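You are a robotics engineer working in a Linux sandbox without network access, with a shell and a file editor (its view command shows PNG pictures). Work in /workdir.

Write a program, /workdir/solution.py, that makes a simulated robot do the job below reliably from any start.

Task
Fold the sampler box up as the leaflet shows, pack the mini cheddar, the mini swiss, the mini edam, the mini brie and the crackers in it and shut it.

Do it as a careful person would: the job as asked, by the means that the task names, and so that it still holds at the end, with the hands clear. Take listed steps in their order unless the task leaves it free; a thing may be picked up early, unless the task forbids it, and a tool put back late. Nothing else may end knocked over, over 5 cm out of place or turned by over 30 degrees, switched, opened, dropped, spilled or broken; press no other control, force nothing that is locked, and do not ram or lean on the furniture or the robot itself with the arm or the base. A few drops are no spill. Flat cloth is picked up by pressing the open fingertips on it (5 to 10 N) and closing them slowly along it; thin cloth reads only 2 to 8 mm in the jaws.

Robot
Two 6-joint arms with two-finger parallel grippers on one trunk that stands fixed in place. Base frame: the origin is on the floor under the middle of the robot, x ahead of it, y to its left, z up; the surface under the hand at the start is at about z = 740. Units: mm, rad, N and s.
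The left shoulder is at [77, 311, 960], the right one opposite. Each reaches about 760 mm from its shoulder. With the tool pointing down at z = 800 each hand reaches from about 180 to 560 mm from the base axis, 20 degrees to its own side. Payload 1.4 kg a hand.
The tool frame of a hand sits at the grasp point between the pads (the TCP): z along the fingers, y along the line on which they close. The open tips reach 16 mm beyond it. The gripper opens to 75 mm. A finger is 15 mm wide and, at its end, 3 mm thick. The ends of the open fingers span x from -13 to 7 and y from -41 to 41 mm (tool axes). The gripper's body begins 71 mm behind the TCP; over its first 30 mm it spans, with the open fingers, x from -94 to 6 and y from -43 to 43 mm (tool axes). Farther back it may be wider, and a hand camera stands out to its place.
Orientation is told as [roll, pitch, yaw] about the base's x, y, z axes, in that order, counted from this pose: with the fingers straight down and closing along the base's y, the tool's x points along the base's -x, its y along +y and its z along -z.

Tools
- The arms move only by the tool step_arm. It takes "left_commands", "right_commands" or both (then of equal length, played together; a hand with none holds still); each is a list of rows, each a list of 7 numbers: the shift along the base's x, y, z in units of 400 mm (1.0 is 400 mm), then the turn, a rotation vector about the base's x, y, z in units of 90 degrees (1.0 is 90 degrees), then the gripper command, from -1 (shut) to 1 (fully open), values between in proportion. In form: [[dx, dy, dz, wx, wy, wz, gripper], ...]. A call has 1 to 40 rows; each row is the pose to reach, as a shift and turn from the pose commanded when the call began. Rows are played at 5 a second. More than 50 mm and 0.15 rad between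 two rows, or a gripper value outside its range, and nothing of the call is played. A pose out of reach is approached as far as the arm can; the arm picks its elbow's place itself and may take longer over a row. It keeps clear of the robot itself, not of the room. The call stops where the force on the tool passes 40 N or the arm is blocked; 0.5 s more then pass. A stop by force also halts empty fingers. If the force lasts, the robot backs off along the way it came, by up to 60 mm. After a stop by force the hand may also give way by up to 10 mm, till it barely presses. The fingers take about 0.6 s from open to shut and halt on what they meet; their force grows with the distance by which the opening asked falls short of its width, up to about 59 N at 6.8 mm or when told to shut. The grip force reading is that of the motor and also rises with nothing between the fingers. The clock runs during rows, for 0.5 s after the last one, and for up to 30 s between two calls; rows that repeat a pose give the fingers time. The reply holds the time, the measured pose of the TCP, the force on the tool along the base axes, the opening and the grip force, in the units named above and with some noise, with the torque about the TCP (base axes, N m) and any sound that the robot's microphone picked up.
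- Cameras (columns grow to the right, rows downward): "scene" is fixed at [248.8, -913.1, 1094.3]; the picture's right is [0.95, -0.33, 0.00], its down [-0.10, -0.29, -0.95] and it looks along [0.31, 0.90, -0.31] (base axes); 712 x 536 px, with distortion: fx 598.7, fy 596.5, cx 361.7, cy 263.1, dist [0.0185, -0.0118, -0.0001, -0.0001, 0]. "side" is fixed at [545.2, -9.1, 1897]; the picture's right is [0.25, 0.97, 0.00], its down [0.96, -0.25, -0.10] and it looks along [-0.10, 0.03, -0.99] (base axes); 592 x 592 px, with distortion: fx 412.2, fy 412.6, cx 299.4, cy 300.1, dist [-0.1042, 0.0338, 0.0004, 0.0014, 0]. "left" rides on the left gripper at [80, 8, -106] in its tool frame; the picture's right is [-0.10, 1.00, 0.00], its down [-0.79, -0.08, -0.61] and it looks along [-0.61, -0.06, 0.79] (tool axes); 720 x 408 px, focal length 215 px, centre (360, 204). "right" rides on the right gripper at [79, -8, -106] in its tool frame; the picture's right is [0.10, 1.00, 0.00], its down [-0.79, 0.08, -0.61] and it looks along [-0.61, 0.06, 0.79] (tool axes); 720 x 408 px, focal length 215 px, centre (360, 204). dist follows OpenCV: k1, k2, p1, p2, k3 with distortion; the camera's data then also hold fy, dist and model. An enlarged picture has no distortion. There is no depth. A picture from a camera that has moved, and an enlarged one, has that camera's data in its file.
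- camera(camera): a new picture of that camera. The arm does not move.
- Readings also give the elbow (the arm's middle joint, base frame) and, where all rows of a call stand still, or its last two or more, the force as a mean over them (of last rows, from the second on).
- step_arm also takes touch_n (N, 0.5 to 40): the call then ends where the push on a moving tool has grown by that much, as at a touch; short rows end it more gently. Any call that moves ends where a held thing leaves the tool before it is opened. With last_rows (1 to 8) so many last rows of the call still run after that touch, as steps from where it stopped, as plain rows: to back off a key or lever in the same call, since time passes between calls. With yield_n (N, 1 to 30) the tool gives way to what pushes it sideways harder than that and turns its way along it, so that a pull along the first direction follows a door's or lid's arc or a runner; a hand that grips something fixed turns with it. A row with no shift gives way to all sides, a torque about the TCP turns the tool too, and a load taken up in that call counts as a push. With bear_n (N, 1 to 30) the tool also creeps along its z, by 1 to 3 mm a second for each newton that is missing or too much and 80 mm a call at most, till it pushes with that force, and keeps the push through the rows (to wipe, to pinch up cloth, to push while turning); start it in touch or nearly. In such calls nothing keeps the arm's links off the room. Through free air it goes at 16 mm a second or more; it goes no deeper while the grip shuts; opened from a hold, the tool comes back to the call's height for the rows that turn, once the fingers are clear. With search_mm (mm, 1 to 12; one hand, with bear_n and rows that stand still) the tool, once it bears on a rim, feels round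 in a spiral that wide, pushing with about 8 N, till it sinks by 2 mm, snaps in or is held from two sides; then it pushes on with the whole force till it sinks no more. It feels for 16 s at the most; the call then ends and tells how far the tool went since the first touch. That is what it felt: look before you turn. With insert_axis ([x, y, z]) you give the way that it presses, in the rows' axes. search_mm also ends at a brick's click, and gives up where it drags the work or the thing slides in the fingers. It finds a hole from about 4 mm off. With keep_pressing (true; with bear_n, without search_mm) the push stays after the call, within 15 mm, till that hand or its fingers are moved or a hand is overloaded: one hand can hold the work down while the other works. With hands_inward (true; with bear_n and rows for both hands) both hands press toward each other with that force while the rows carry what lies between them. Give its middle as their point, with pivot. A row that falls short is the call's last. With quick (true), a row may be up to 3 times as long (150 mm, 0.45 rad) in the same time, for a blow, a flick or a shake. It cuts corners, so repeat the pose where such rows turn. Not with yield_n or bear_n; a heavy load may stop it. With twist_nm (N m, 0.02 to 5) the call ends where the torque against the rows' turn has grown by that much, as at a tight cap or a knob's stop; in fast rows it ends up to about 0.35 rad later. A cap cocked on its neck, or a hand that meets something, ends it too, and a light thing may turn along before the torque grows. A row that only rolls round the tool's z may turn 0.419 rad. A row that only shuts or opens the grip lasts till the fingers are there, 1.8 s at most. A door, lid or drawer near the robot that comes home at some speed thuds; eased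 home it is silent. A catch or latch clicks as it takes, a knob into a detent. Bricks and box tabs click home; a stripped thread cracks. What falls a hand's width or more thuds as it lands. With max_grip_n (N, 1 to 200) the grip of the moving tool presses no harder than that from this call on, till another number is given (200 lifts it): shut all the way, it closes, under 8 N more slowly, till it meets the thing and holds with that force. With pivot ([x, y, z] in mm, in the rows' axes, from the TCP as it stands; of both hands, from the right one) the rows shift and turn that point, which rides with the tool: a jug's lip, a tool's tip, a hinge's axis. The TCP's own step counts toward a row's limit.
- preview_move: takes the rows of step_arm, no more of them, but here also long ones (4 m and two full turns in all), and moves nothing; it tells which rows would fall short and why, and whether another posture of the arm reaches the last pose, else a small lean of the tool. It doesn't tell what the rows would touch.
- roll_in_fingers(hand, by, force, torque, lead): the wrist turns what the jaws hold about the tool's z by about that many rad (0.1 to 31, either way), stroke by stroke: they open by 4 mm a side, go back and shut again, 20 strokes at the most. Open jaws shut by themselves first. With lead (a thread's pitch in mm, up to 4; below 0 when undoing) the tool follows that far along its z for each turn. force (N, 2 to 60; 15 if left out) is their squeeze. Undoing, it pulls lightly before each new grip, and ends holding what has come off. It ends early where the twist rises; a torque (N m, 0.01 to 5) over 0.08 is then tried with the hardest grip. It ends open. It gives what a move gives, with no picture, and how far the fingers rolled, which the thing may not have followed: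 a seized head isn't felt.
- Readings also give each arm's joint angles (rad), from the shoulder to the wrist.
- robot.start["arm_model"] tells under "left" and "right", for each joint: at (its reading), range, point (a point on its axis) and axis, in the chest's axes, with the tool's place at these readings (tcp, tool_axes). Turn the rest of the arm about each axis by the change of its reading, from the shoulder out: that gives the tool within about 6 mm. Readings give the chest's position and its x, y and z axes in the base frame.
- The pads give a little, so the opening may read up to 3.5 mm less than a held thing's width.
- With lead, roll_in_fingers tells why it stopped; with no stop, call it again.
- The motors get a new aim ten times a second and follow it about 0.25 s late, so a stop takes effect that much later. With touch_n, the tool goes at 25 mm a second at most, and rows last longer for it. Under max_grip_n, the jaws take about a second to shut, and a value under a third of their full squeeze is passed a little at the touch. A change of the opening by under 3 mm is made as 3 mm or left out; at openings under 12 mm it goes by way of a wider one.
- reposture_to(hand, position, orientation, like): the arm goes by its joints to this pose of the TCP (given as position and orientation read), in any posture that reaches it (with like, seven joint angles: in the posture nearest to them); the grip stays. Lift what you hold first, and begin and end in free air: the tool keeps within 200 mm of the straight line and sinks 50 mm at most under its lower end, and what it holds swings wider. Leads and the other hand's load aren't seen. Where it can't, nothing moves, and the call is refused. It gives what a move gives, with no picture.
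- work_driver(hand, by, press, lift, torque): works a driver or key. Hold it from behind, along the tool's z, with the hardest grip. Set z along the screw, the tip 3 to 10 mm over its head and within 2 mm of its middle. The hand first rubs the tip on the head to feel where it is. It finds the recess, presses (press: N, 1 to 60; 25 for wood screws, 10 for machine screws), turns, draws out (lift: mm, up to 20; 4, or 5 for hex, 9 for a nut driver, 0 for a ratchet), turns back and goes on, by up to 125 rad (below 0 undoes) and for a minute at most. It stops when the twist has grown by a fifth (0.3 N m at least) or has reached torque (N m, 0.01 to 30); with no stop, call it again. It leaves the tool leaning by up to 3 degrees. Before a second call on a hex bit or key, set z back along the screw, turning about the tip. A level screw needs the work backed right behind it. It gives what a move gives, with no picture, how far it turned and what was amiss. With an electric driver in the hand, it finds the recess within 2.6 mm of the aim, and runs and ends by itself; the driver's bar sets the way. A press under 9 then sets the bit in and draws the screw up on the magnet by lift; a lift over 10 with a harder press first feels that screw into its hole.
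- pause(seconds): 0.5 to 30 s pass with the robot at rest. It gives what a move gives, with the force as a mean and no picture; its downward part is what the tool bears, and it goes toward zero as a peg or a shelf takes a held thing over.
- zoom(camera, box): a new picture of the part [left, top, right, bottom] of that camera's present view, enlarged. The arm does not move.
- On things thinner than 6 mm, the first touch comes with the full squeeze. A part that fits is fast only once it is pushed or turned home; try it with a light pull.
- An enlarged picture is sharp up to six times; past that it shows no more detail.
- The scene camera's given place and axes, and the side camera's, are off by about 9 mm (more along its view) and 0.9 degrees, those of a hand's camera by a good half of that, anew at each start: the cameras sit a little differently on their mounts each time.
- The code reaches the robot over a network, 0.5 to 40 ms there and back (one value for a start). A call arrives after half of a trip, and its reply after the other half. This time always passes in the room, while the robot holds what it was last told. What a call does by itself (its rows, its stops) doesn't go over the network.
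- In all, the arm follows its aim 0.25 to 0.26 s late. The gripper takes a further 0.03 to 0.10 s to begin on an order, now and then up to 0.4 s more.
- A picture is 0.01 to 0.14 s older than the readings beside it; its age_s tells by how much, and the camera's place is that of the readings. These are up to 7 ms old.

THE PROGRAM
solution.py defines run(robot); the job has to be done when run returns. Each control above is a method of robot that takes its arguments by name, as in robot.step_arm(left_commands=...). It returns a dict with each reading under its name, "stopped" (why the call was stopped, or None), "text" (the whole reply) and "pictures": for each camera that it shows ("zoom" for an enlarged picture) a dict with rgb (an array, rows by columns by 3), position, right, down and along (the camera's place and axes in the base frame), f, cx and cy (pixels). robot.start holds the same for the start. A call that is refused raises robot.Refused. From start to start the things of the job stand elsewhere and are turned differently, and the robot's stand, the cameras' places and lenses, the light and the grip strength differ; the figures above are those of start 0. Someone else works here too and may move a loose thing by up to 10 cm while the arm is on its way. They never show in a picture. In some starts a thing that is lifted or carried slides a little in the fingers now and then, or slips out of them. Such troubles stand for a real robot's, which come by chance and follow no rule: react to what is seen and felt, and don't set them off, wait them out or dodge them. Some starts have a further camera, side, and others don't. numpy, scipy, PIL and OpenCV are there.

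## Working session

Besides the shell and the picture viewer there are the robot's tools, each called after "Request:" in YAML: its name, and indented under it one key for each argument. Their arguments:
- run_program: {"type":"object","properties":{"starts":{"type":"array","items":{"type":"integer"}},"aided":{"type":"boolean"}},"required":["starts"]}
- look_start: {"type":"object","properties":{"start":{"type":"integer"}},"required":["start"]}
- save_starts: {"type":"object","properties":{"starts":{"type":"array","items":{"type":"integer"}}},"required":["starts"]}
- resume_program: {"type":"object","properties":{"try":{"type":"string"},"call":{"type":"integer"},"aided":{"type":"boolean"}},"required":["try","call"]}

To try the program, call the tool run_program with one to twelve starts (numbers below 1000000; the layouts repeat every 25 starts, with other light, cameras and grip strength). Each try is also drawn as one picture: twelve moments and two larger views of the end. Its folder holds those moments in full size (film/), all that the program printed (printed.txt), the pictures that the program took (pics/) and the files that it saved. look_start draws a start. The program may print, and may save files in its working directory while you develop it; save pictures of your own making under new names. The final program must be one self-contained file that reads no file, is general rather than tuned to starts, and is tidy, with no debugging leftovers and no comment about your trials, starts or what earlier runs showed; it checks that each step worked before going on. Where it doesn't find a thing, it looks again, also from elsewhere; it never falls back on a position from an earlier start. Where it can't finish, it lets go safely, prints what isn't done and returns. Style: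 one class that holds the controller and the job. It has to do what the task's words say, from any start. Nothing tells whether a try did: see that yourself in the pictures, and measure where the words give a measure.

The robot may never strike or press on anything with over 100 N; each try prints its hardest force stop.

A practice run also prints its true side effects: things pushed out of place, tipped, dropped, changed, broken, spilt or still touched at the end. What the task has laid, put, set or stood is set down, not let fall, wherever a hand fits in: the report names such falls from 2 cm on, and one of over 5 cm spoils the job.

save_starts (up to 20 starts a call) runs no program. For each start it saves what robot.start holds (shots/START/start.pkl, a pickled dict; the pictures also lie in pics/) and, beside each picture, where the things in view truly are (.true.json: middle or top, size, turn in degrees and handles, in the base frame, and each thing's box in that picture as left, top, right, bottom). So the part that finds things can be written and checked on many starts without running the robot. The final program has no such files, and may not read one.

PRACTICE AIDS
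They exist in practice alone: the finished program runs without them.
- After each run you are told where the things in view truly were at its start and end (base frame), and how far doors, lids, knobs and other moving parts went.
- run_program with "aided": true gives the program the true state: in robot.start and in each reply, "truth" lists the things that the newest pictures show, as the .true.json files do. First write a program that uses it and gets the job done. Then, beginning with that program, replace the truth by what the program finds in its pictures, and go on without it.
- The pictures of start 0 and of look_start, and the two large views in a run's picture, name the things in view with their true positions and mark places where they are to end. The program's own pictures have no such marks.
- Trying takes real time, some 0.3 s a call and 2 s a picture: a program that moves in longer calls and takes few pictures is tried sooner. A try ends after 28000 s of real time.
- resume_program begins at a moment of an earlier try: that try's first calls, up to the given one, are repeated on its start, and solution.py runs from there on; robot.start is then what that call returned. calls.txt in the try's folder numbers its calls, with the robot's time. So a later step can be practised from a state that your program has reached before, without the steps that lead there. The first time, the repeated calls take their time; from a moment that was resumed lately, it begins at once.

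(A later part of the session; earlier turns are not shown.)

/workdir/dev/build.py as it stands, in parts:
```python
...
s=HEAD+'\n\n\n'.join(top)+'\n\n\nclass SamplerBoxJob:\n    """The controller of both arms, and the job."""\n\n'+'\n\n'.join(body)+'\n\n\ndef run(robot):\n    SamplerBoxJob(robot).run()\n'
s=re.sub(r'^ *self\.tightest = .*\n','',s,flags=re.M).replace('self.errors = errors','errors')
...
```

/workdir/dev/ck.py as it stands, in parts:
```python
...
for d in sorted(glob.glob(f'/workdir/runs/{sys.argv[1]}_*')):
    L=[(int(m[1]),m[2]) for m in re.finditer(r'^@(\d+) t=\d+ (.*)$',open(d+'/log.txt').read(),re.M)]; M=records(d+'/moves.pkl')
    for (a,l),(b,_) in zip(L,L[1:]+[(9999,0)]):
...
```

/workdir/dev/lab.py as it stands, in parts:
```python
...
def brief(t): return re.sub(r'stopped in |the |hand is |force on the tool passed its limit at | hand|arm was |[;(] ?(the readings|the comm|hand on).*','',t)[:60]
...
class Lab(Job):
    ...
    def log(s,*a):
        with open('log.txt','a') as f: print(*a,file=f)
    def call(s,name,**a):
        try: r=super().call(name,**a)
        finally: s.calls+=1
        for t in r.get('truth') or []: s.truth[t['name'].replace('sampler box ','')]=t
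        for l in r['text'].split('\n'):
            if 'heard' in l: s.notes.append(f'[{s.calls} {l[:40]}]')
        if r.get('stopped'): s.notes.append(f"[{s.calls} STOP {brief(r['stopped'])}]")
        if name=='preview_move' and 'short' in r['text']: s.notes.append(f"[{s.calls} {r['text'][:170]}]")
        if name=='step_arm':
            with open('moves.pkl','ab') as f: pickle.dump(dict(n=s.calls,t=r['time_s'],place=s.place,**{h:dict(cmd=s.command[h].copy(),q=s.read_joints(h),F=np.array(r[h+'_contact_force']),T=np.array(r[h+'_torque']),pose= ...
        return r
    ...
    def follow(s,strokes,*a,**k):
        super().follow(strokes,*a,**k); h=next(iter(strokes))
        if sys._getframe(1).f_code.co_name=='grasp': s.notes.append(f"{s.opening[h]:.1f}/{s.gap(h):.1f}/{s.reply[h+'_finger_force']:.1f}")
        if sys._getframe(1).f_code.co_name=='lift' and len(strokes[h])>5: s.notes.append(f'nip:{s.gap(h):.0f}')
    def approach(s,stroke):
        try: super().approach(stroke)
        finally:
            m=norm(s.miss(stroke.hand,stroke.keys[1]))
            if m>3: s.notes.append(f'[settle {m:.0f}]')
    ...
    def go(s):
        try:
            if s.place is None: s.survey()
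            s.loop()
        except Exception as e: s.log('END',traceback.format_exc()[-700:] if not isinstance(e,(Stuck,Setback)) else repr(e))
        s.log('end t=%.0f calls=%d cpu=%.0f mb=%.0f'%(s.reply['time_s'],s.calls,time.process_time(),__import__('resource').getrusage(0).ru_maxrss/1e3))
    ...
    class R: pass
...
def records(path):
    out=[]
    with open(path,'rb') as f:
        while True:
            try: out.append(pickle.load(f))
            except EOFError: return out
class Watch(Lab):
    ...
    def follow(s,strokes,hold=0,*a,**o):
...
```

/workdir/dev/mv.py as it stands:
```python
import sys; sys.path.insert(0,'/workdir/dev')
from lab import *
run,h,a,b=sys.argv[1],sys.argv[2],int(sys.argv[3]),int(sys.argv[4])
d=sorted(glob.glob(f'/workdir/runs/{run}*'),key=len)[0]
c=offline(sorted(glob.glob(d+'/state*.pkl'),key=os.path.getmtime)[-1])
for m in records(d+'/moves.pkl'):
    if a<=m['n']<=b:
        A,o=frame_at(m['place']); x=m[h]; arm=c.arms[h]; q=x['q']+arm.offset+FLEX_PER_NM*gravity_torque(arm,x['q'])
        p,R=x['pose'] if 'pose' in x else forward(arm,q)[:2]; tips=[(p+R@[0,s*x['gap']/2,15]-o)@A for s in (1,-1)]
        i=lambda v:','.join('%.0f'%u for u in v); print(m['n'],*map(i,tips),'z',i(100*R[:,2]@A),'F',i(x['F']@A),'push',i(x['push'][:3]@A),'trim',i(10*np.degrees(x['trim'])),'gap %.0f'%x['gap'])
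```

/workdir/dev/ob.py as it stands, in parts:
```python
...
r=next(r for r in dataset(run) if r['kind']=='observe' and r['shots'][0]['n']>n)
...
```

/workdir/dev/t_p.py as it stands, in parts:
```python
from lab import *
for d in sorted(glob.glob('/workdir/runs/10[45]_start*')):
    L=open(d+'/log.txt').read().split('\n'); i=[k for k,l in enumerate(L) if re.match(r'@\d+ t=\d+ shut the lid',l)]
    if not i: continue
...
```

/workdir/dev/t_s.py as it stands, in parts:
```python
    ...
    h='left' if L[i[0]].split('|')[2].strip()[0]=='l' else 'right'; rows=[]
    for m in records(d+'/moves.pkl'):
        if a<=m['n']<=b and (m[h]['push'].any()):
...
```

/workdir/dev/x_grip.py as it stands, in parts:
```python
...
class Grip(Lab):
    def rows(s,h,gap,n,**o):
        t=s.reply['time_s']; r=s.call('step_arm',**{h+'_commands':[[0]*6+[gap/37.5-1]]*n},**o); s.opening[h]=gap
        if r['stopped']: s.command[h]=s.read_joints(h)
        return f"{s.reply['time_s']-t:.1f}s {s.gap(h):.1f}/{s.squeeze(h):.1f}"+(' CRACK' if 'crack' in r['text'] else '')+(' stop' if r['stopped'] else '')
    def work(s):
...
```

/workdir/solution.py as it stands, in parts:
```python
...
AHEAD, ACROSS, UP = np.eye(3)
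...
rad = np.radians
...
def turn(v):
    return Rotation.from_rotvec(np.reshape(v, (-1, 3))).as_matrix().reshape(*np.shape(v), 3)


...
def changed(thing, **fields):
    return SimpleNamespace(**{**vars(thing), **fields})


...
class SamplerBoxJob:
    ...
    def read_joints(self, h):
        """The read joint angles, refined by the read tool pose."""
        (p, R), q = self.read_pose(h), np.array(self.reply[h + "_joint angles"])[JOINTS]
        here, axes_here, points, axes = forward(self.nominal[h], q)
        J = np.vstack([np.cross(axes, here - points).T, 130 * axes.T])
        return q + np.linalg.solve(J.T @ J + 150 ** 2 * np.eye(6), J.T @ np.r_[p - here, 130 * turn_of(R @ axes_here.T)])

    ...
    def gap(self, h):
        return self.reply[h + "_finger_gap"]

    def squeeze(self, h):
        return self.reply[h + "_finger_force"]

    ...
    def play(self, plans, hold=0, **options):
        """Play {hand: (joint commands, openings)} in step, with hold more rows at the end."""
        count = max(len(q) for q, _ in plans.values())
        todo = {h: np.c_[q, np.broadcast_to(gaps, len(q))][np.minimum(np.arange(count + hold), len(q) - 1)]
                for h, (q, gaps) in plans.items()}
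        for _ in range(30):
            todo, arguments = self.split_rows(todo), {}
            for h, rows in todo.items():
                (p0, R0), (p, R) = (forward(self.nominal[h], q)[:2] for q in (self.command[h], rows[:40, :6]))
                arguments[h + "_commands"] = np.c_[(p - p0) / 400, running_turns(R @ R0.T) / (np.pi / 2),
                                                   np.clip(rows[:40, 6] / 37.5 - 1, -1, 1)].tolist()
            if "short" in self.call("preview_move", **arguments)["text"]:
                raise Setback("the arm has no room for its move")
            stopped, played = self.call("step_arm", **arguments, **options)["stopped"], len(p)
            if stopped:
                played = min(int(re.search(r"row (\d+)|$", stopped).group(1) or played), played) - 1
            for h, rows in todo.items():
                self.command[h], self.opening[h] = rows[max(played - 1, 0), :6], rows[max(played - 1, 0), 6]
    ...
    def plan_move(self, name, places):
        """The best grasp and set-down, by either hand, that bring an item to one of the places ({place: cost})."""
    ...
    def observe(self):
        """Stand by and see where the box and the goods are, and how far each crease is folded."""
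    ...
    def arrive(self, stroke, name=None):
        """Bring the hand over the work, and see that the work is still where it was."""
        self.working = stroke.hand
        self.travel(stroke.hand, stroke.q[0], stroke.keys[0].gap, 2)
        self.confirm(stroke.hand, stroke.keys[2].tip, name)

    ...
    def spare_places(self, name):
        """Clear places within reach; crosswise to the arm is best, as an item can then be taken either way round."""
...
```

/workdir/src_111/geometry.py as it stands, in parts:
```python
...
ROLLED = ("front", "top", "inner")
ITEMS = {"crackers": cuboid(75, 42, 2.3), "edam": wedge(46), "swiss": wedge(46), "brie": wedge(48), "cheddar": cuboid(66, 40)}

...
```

```bash
cd /workdir/dev; cat > t_g5.py <<'E'
from lab import *
for d in sorted(glob.glob('/workdir/runs/10[45]_start*')+glob.glob('/workdir/runs/111_start*')):
    L=open(d+'/log.txt').read().split('\n'); M=records(d+'/moves.pkl')
    marks=[(int(m[1]),l) for l in L if (m:=re.match(r'@(\d+) t=',l))]
    for i,(n,l) in enumerate(marks):
        if re.search('(pack|move) the crackers',l):
            h={'l':'left','r':'right'}[l.split('crackers')[1].split()[1][0]]; end=marks[i+1][0] if i+1<len(marks) else 1e9
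            ms=[m for m in M if n<m['n']<=end]; j=[k for k,m in enumerate(ms) if k>2 and m[h]['gap']<62 and ms[k-1][h]['gap']>48 and ms[k-1][h]['pose'][0][2]<790]
            if not j or '321' in d and n>1930: continue
            j=j[0]; print(d[-12:].replace('start',''),h[0],' '.join('%.1fs %.1f/%.1f'%(ms[k]['t']-ms[k-1]['t'],ms[k][h]['gap'],ms[k][h]['grip']) for k in range(j,min(j+6,len(ms)))))
E
python t_g5.py
```

```text
104_250 r 1.3s 50.0/0.0 1.1s 41.5/2.5 1.0s 41.5/2.4 6.8s 41.5/2.5 1.4s 41.5/2.0 0.9s 41.5/1.9
104_251 r 1.1s 53.0/0.0 1.1s 41.5/1.8 1.5s 65.5/0.0 1.2s 49.7/0.1 1.1s 41.2/3.6 0.9s 41.2/4.0
104_251 r 1.3s 47.5/0.0 1.2s 41.9/4.1 1.0s 41.9/4.2 7.2s 41.9/4.3 1.5s 41.9/4.5 1.0s 41.9/4.6
104_252 r 1.1s 49.6/0.0 1.2s 40.9/5.5 0.9s 40.9/6.0 3.8s 40.9/5.9 1.0s 40.9/5.4 1.0s 40.9/5.0
104_252 r 1.2s 49.9/0.1 1.1s 41.5/2.7 1.0s 41.4/3.0 7.6s 41.4/2.4 1.4s 41.4/2.3 0.9s 41.4/2.5
104_254 r 1.6s 42.6/0.8 1.7s 40.7/4.2 0.9s 40.7/3.7 8.6s 40.7/3.8 1.5s 40.7/3.4 1.4s 40.7/3.7
104_255 r 1.4s 45.4/0.1 1.6s 40.6/4.8 1.0s 40.6/3.9 7.1s 40.6/4.0 1.4s 40.6/4.2 0.9s 40.6/4.4
104_256 r 1.1s 51.1/0.2 1.3s 39.4/14.7 0.9s 40.2/3.3 7.6s 40.2/3.5 1.3s 40.2/3.5 1.0s 40.2/3.1
104_257 r 1.1s 50.3/0.1 1.1s 41.6/2.0 1.6s 65.7/0.0 1.2s 49.7/0.1 1.1s 41.2/2.6 0.9s 41.2/2.8
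104_258 r 1.1s 51.0/0.1 1.2s 39.5/16.6 1.0s 40.5/4.7 6.4s 40.5/4.2 0.9s 40.5/4.5 1.1s 40.5/5.1
104_259 r 1.1s 49.9/0.0 1.1s 41.5/3.0 1.0s 41.5/3.4 8.6s 41.5/3.3 1.4s 41.5/3.1 0.9s 41.5/2.9
104_260 r 1.7s 43.9/0.1 1.1s 41.5/3.1 0.9s 41.5/2.5 2.6s 41.5/3.0 0.9s 41.5/2.6 0.9s 41.5/2.2
104_260 r 1.4s 46.9/0.0 1.1s 41.5/1.9 1.5s 66.3/0.0 1.2s 50.3/0.0 1.1s 41.8/1.9 1.5s 66.0/0.1
105_253 r 1.4s 47.2/0.0 1.2s 41.5/2.4 1.1s 41.5/1.8 8.7s 41.5/2.4 0.9s 41.5/2.0 1.2s 41.5/2.5
105_261 r 1.2s 58.8/2.2 1.1s 58.8/1.5 1.6s 65.8/0.0 1.1s 50.7/0.0 1.4s 38.6/12.3 0.9s 39.5/0.7
105_262 r 1.2s 49.0/0.1 1.2s 41.0/5.7 1.0s 41.0/5.4 5.6s 41.0/5.3 1.0s 41.0/5.3 1.0s 41.0/5.3
105_262 r 1.3s 50.0/0.0 1.2s 41.5/2.4 1.0s 41.5/2.4 8.6s 41.5/2.3 1.8s 41.5/2.6 1.0s 41.5/2.7
105_262 r 1.2s 49.5/0.2 1.2s 41.2/3.7 0.9s 41.2/3.5 8.7s 41.2/4.0 2.0s 41.2/3.3 0.9s 41.2/4.1
105_262 r 1.2s 50.0/0.1 1.2s 41.5/3.2 1.0s 41.5/2.2 7.8s 41.5/3.1 1.2s 41.5/2.4 1.1s 41.5/2.5
105_263 r 1.2s 51.0/0.1 1.1s 40.5/17.8 0.6s 40.0/2.9 1.1s 40.0/2.6 8.7s 40.0/2.5 1.1s 40.0/3.3
105_265 r 1.1s 49.4/0.0 1.2s 41.0/6.0 0.9s 41.0/6.0 8.0s 41.0/5.2 1.6s 41.0/6.5 0.9s 41.0/5.5
105_266 l 1.2s 49.5/0.1 1.2s 41.2/3.8 1.0s 41.2/4.2 5.8s 41.2/3.7 1.2s 41.2/4.0 1.2s 41.2/4.0
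105_267 r 1.2s 50.0/0.1 1.2s 41.5/2.9 1.1s 41.5/2.8 8.6s 41.5/3.0 1.1s 41.5/2.9 1.2s 41.5/2.8
105_268 r 1.2s 49.0/0.0 1.1s 41.0/5.4 0.9s 41.0/5.6 3.1s 41.0/5.7 1.0s 41.0/5.7 0.9s 41.0/6.1
105_268 r 1.1s 50.0/0.1 1.1s 41.5/2.3 0.9s 41.5/2.5 7.4s 41.5/2.8 1.1s 41.5/2.5 1.1s 41.5/2.6
105_270 r 1.4s 49.6/0.0 1.1s 41.2/2.6 1.2s 41.2/3.1 7.5s 41.2/3.1 1.5s 41.2/3.1 1.4s 41.2/3.2
105_273 r 1.2s 50.2/0.1 1.2s 41.5/2.9 1.0s 41.5/2.9 7.0s 41.5/2.8 1.2s 41.5/2.7 1.2s 41.5/2.5
111_300 r 1.2s 49.8/0.1 1.2s 41.6/4.2 1.0s 41.6/4.1 6.8s 41.4/2.9 1.2s 41.4/2.7 1.2s 41.4/2.9
111_301 r 1.1s 50.4/0.0 1.2s 41.7/1.4 1.5s 65.7/0.1 1.1s 50.4/0.0 1.2s 41.3/3.3 0.9s 41.3/3.4
111_302 r 1.1s 49.9/0.0 1.2s 40.9/5.4 0.9s 40.9/5.6 3.8s 40.9/5.3 0.9s 40.9/5.6 1.4s 40.9/5.0
111_302 r 1.1s 48.8/0.0 1.7s 39.4/0.7 1.6s 65.9/0.1 1.3s 46.8/0.0 1.2s 41.0/1.7 1.5s 66.1/0.1
111_304 r 1.3s 49.9/0.0 1.2s 41.5/2.5 1.0s 41.5/2.8 8.2s 41.5/2.6 1.2s 41.5/2.5 1.2s 41.5/2.5
111_307 r 1.1s 50.0/0.0 1.2s 41.5/2.9 1.0s 41.5/2.7 6.4s 41.5/2.9 1.5s 41.5/2.9 1.0s 41.5/3.1
111_314 r 1.3s 48.1/0.1 1.6s 40.5/4.3 1.1s 40.2/3.4 8.7s 40.2/3.4 1.5s 40.2/4.1 1.1s 40.2/3.6
111_319 r 1.2s 48.9/0.0 1.2s 40.8/5.3 0.9s 40.8/4.8 8.6s 40.8/5.1 1.3s 40.8/4.9 1.3s 40.8/5.4
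111_321 r 1.2s 50.0/0.1 1.2s 41.5/2.0 1.6s 66.5/0.0 1.1s 50.7/0.0 1.2s 40.3/13.0 1.3s 38.9/0.0
111_322 r 1.2s 50.0/0.1 1.1s 41.4/2.6 1.0s 41.4/2.7 8.6s 41.4/2.1 0.7s 41.4/2.2 1.6s 41.4/2.0
111_324 r 1.3s 46.8/0.1 1.2s 41.2/3.4 0.9s 41.2/3.4 8.1s 41.2/3.2 1.2s 41.2/3.4 1.1s 41.2/3.2
```

```bash
cd /workdir; sed -n '/^@1918/,/^@2775/p' runs/111_start300/log.txt | cut -c1-250
```

```text
@1918 t=1514 raise the lid 4.5 r3.0 fli=1,pit=0,alo=270 | l2.9 spo=[50__0],hea=96,pit=0
   -> back=13
@1984 t=1562 fold the back wall 3.5 r2.1 alo=-30,fli=-1,ske=0,lea=45,pit=0 | l1.2 spo=[__0_-70],hea=0,pit=15
   -> back=31 flap=54 [settle 5]
@2058 t=1614 make way to pack 4.8 l4.4 alo=0,fli=1,pit=0
   ->
@2097 t=1640 fetch the crackers 4.4 r2.5 goa=[_551_-387____2],han=[_12_180]
   -> [fix r [1 6 0]]
@2116 t=1658 pack the crackers 4.1 r1.5 pla=[_555_-384____2],gri=[-1_12__0] | r2.1 pla=[359_-31___3],gri=[-1_12__0]
   -> (388,16,179) off [-11.5  -2.5  -1.4] [fix r [-0  7  0]] [settle 4] 39.7/49.8/0.1 39.7/41.6/4.2
@2162 t=1695 move the edam 1.8 l0.7 pla=[730_131__-3],gri=[_-1__48_-14] | l1.0 pla=[559_274__-2],gri=[_-1__48_-14]
   -> 42.0/54.0/0.4 42.0/46.4/6.3
@2209 t=1732 pack the edam 4.2 l1.8 pla=[560_272__-2],gri=[_-1___0_-14] | l1.3 pla=[347__64___3],gri=[_-1___0_-14]
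   -> 42.0/49.4/0.0 42.0/46.2/6.2
@2261 t=1771 pack the swiss 3.6 r4.3 pla=[_394_-451____1],gri=[__1__33_-14] | r1.2 pla=[427_-33___6],gri=[__1__33_-14]
   SETBACK 2311 box has moved pack/carry/set_down/confirm/confirm [settle 4] 42.0/55.6/1.4 42.0/46.2/6.3
   -> (309,52,174) off [-77.8  34.6  -5.4] w+=81 s-=90
     goods: swiss off 13
@2317 t=1817 make way to pack 3.9 l3.0 alo=-40,fli=1,pit=0
   ->
@2358 t=1844 pack the swiss 2.9 r4.3 pla=[_386_-461____1],gri=[__1__33_-14] | r1.2 pla=[440_-31___6],gri=[__1__33_-14]
   SETBACK 2395 swiss has slipped pack/carry/set_down [fix r [-1  5  0]] 42.0/67.6/2.1 42.0/63.6/1.4 70.0/69.2/0.1 41.7/60.6/2.8 41.7/60.6/2.7
   -> w+=86
@2405 t=1883 pack the swiss 1.0 r4.3 pla=[_386_-461____1],gri=[__1__33_-14] | r1.2 pla=[437_-30___6],gri=[__1__33_-14]
   SETBACK 2450 swiss was missed pack/carry/grasp 42.0/58.4/1.8 42.0/58.4/1.4 70.0/70.2/0.1 41.7/58.0/2.4 41.7/58.0/1.4 70.0/69.8/0.1 41.4/58.2/2.1 41.4/58.2/1.6 70.0/70.2/0.1 41.1/58.4/1.8 41.1/58.4/1.6 70.0/70.2/0.1
   ->
@2460 t=1918 pack the swiss 1.4 r4.3 pla=[_385_-461____1],gri=[__1__33_-14] | r1.2 pla=[436_-29___6],gri=[__1__33_-14]
   SETBACK 2509 row 35 (right): blocked pack/carry/set_down/travel/play [fix r [-1  4  0]] 42.0/54.4/0.1 42.0/46.4/4.6 [2491 STOP row 35 (right): blocked]
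   -> (326,67,175) off [-70.   46.   -4.3]
@2519 t=1967 make way to pack 3.7 l1.8 alo=40,fli=1,pit=-15
   ->
@2564 t=1994 pack the swiss 0.6 r4.0 pla=[_382_-458____1],gri=[__1__33_-14] | r1.2 pla=[439_-29___6],gri=[__1__33_-14]
   -> (330,82,182) off [-68.   61.3   2.3] back=3 [fix r [-1  4 -0]] 42.0/57.0/1.4 42.0/53.2/1.1 70.0/70.0/0.0 41.7/55.0/1.0 41.7/49.4/2.1
     goods: swiss off 94 mini swiss tilt 4
@2620 t=2040 move the swiss 3.7 r2.4 pla=[441_-30___0],gri=[_1_12_14] | r4.7 pla=[_479_-436___-2],gri=[_1_12_14]
   -> [fix r [-4  1  0]] 42.0/56.8/0.0 42.0/46.4/21.9
     goods: swiss off 14
@2669 t=2080 make way to raise the lid 4.5 l3.2 alo=-40,fli=1,pit=0
   -> (429,110,180) off [3.5 0.3 0.2]
@2712 t=2108 raise the lid 3.2 r1.2 fli=1,pit=15,alo=240 | l1.4 spo=[0_0],hea=0,pit=30
   SETBACK 2759 arm has no room for its move prop/follow/follow/play [2759 right hand would fall short: row 3 (row 3: the arm would meet the other arm; short by 19.0 mm and 0.052 rad; another posture of the arm reaches the last pose)]
   ->
@2775 t=2151 raise the lid 2.9 r2.2 fli=1,pit=0,alo=300 | l1.4 spo=[-50___0],hea=312,pit=0
```

```bash
cd /workdir; sed -n '/^@1055/,/^@1465/p' runs/111_start301/log.txt | cut -c1-250; sed -n '/^@9[0-9][0-9]/,/^@1177/p' runs/111_start301/log.txt | cut -c1-200; ls runs/111_start301/*.jpg; sed -n '/def is_shut/,/^$/p;/def observe/,/^$/p;/def find_box/,/^$/p' src/sight.py
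```

```text
@920 t=740 lift the inner wall 1.5 l1.8 alo=0,fli=1,pit=30
   -> (430,108,171) off [-4.  -1.5  1.2] nip:52 nip:49
@957 t=770 make way to lift the inner wall 4.4 l2.8 alo=0,fli=1,pit=-15
   -> inner=13
@990 t=795 make way to raise the front wall 4.8 l2.8 alo=40,fli=-1,pit=0
   ->
@1023 t=817 lift the inner wall 0.4 l0.8 alo=-11,fli=1,pit=30
   -> (419,110,182) off [-6.   0.   1.5] nip:51 nip:47
@1062 t=847 raise the front wall 3.8 l3.4 alo=15,fli=1,lea=35,pit=0 | r2.5 spo=[25_40],hea=192,pit=30
   -> front=39 inner=17
@1128 t=894 crease the wall's top 3.8 l2.3 alo=15,fli=1,pit=15
   -> (424,97,181) off [  5.5 -11.8  -0.8] front=28 inner=11 top=46
@1177 t=924 roll the front wall 3.6 l2.5 alo=0,fli=1,lea=45,pit=0 | r2.3 spo=[25_60],hea=168,pit=30
runs/111_start301/sb1253.jpg
runs/111_start301/sb1525.jpg
runs/111_start301/sb1681.jpg
runs/111_start301/sb1855.jpg
runs/111_start301/sb1933.jpg
    def is_shut(self):
        return min(self.angles["back"], self.angles["lid"]) > 84

    def observe(self):
        """Stand by and see where the box and the goods are, and how far each crease is folded."""
        self.stand_by()
        self.find_box()
        for name, spot in self.packed.items():
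            self.items[name] = changed(self.items[name], place=placed_on(self.place, spot))
        if self.angles["lid"] < 20 or not self.packed:
            self.find_goods()

    def find_box(self):
        for _ in range(3):
            guess, views = self.place, [self.view(name, self.box_corners()) for name in self.cameras]
            self.place, self.angles = meaning(track_box(views, state_of(guess, self.angles)))
            if norm(self.place - guess) < 20:
                break
        rolled = self.angles["top"] + self.angles["inner"] > 165
        self.latched = self.angles["front"] > 80 and (self.latched or self.clicked or rolled)
        if self.latched:
            self.angles.update(dict.fromkeys(("front", *EARS[:2]), 90.0), top=80.0, inner=100.0)
            self.angles.update({side: np.clip(self.angles[side], 86, 90) for side in SIDES})
```

```bash
cd /workdir; cat > dev/x_grip2.py <<'E'
import sys; sys.path.insert(0,'/workdir/dev')
from lab import *
S=int(os.getcwd().split('start')[-1])
LEAD,ASK=[(6.2,40.7),(6.2,40.7),(3.3,40.7),(9.3,40.7),(6.2,40.4),(3.3,40.4),(6.2,40.7),(6.2,40.7),(3.3,40.7),(6.2,41.0)][S//25]
class Grip(Lab):
    def rows(s,h,gap,n,**o):
        t=s.reply['time_s']; r=s.call('step_arm',**{h+'_commands':[[0]*6+[gap/37.5-1]]*n},**o); s.opening[h]=gap
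        if r['stopped']: s.command[h]=s.read_joints(h)
        return f"{s.reply['time_s']-t:.1f}s {s.gap(h):.1f}/{s.squeeze(h):.1f}"+(' CRACK' if 'crack' in r['text'] else '')+(' stop' if r['stopped'] else '')
    def work(s):
        s.mark=s.calls; s.observe(); h='right'; s.log('set',LEAD,ASK)
        for _ in range(4): s.log('free',s.rows(h,66,3,max_grip_n=200),s.rows(h,ASK+LEAD,3),s.rows(h,ASK,3,max_grip_n=2),s.rows(h,ASK,2))
        s.rows(h,75,3,max_grip_n=200)
        name='crackers'; pick,put=s.plan_move(name,s.spare_places(name)).strokes
        h,(over,near,down)=pick.hand,pick.keys
        s.arrive(pick,name); s.approach(pick); s.follow({h:[down]},1,4); out=[]
        for i in range(50):
            k=changed(down,tip=down.tip+down.R[:,1]*s.chance.uniform(-3,3),R=turn(UP*rad(s.chance.uniform(-3,3)))@down.R,opening=60)
            s.follow({h:[k]},1,max_grip_n=200)
            o=[s.rows(h,ASK+LEAD,3),s.rows(h,ASK,3,max_grip_n=2),s.rows(h,ASK,2)]
            s.log(i,*o)
            if 'CRACK' in ''.join(o): break
            s.rows(h,60,2,max_grip_n=200)
        return False
def run(robot):
    Grip(robot).go()
E
cp dev/x_grip2.py solution.py
cd dev; python mv.py 111_start300 right 2285 2312 | cut -c1-150; cat ob.py
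```

```text
2286 -5,429,6 -48,463,6 z -34,-42,-84 F 4,-1,5 push 0,0,0 trim 0,1,1,-6,-3,1 gap 56
2288 -8,431,6 -45,459,6 z -34,-43,-84 F 2,-1,2 push 0,0,0 trim 0,1,1,-6,-3,1 gap 46
2290 -7,433,32 -44,461,32 z -33,-43,-84 F -1,-1,-1 push 0,0,0 trim 0,1,1,-6,-3,1 gap 46
2292 -56,-13,84 -42,31,81 z -58,15,-80 F -0,1,-1 push 0,0,0 trim 0,0,0,0,0,0 gap 46
2295 15,449,22 -23,476,24 z -37,-48,-79 F 1,-2,0 push 0,0,0 trim 0,0,0,0,0,0 gap 46
2297 -13,430,33 -50,458,33 z -34,-43,-84 F 1,1,-2 push 0,0,0 trim 4,0,-6,-6,-2,3 gap 46
2299 -13,433,33 -49,462,33 z -35,-42,-84 F -2,1,-2 push 0,0,0 trim 2,-4,0,-8,-4,2 gap 46
2301 -5,430,31 -41,459,30 z -33,-43,-84 F -2,1,-2 push 0,0,0 trim -0,-6,6,-5,-3,2 gap 46
2303 -6,427,30 -42,455,30 z -32,-43,-84 F -0,1,-2 push 0,0,0 trim 1,-6,3,-3,-3,-0 gap 46
2305 -9,433,32 -45,462,33 z -35,-42,-84 F -1,-1,-1 push 0,0,0 trim -0,-6,1,-6,-3,-1 gap 46
2307 -12,432,9 -48,460,9 z -35,-43,-84 F -0,-1,5 push 0,0,0 trim -2,-5,-1,-2,-3,-0 gap 46
2309 -7,429,6 -51,463,7 z -35,-43,-84 F -1,1,7 push 0,0,0 trim -2,3,2,-8,-3,-0 gap 55
2311 -6,427,66 -50,461,66 z -34,-43,-84 F 0,0,-1 push 0,0,0 trim -2,3,2,-8,-3,-0 gap 55
"""python ob.py RUN n [cams] : the pictures of the first observation after call n"""
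from data import *
run,n=sys.argv[1],int(sys.argv[2]); cams=sys.argv[3].split(',') if len(sys.argv)>3 else ['scene','side','left','right']
r=next(r for r in dataset(run) if r['kind']=='observe' and r['shots'][0]['n']>n)
sheet([pic(s)['rgb'] for s in r['shots'][-4:] if s['cam'] in cams],2,640)
```

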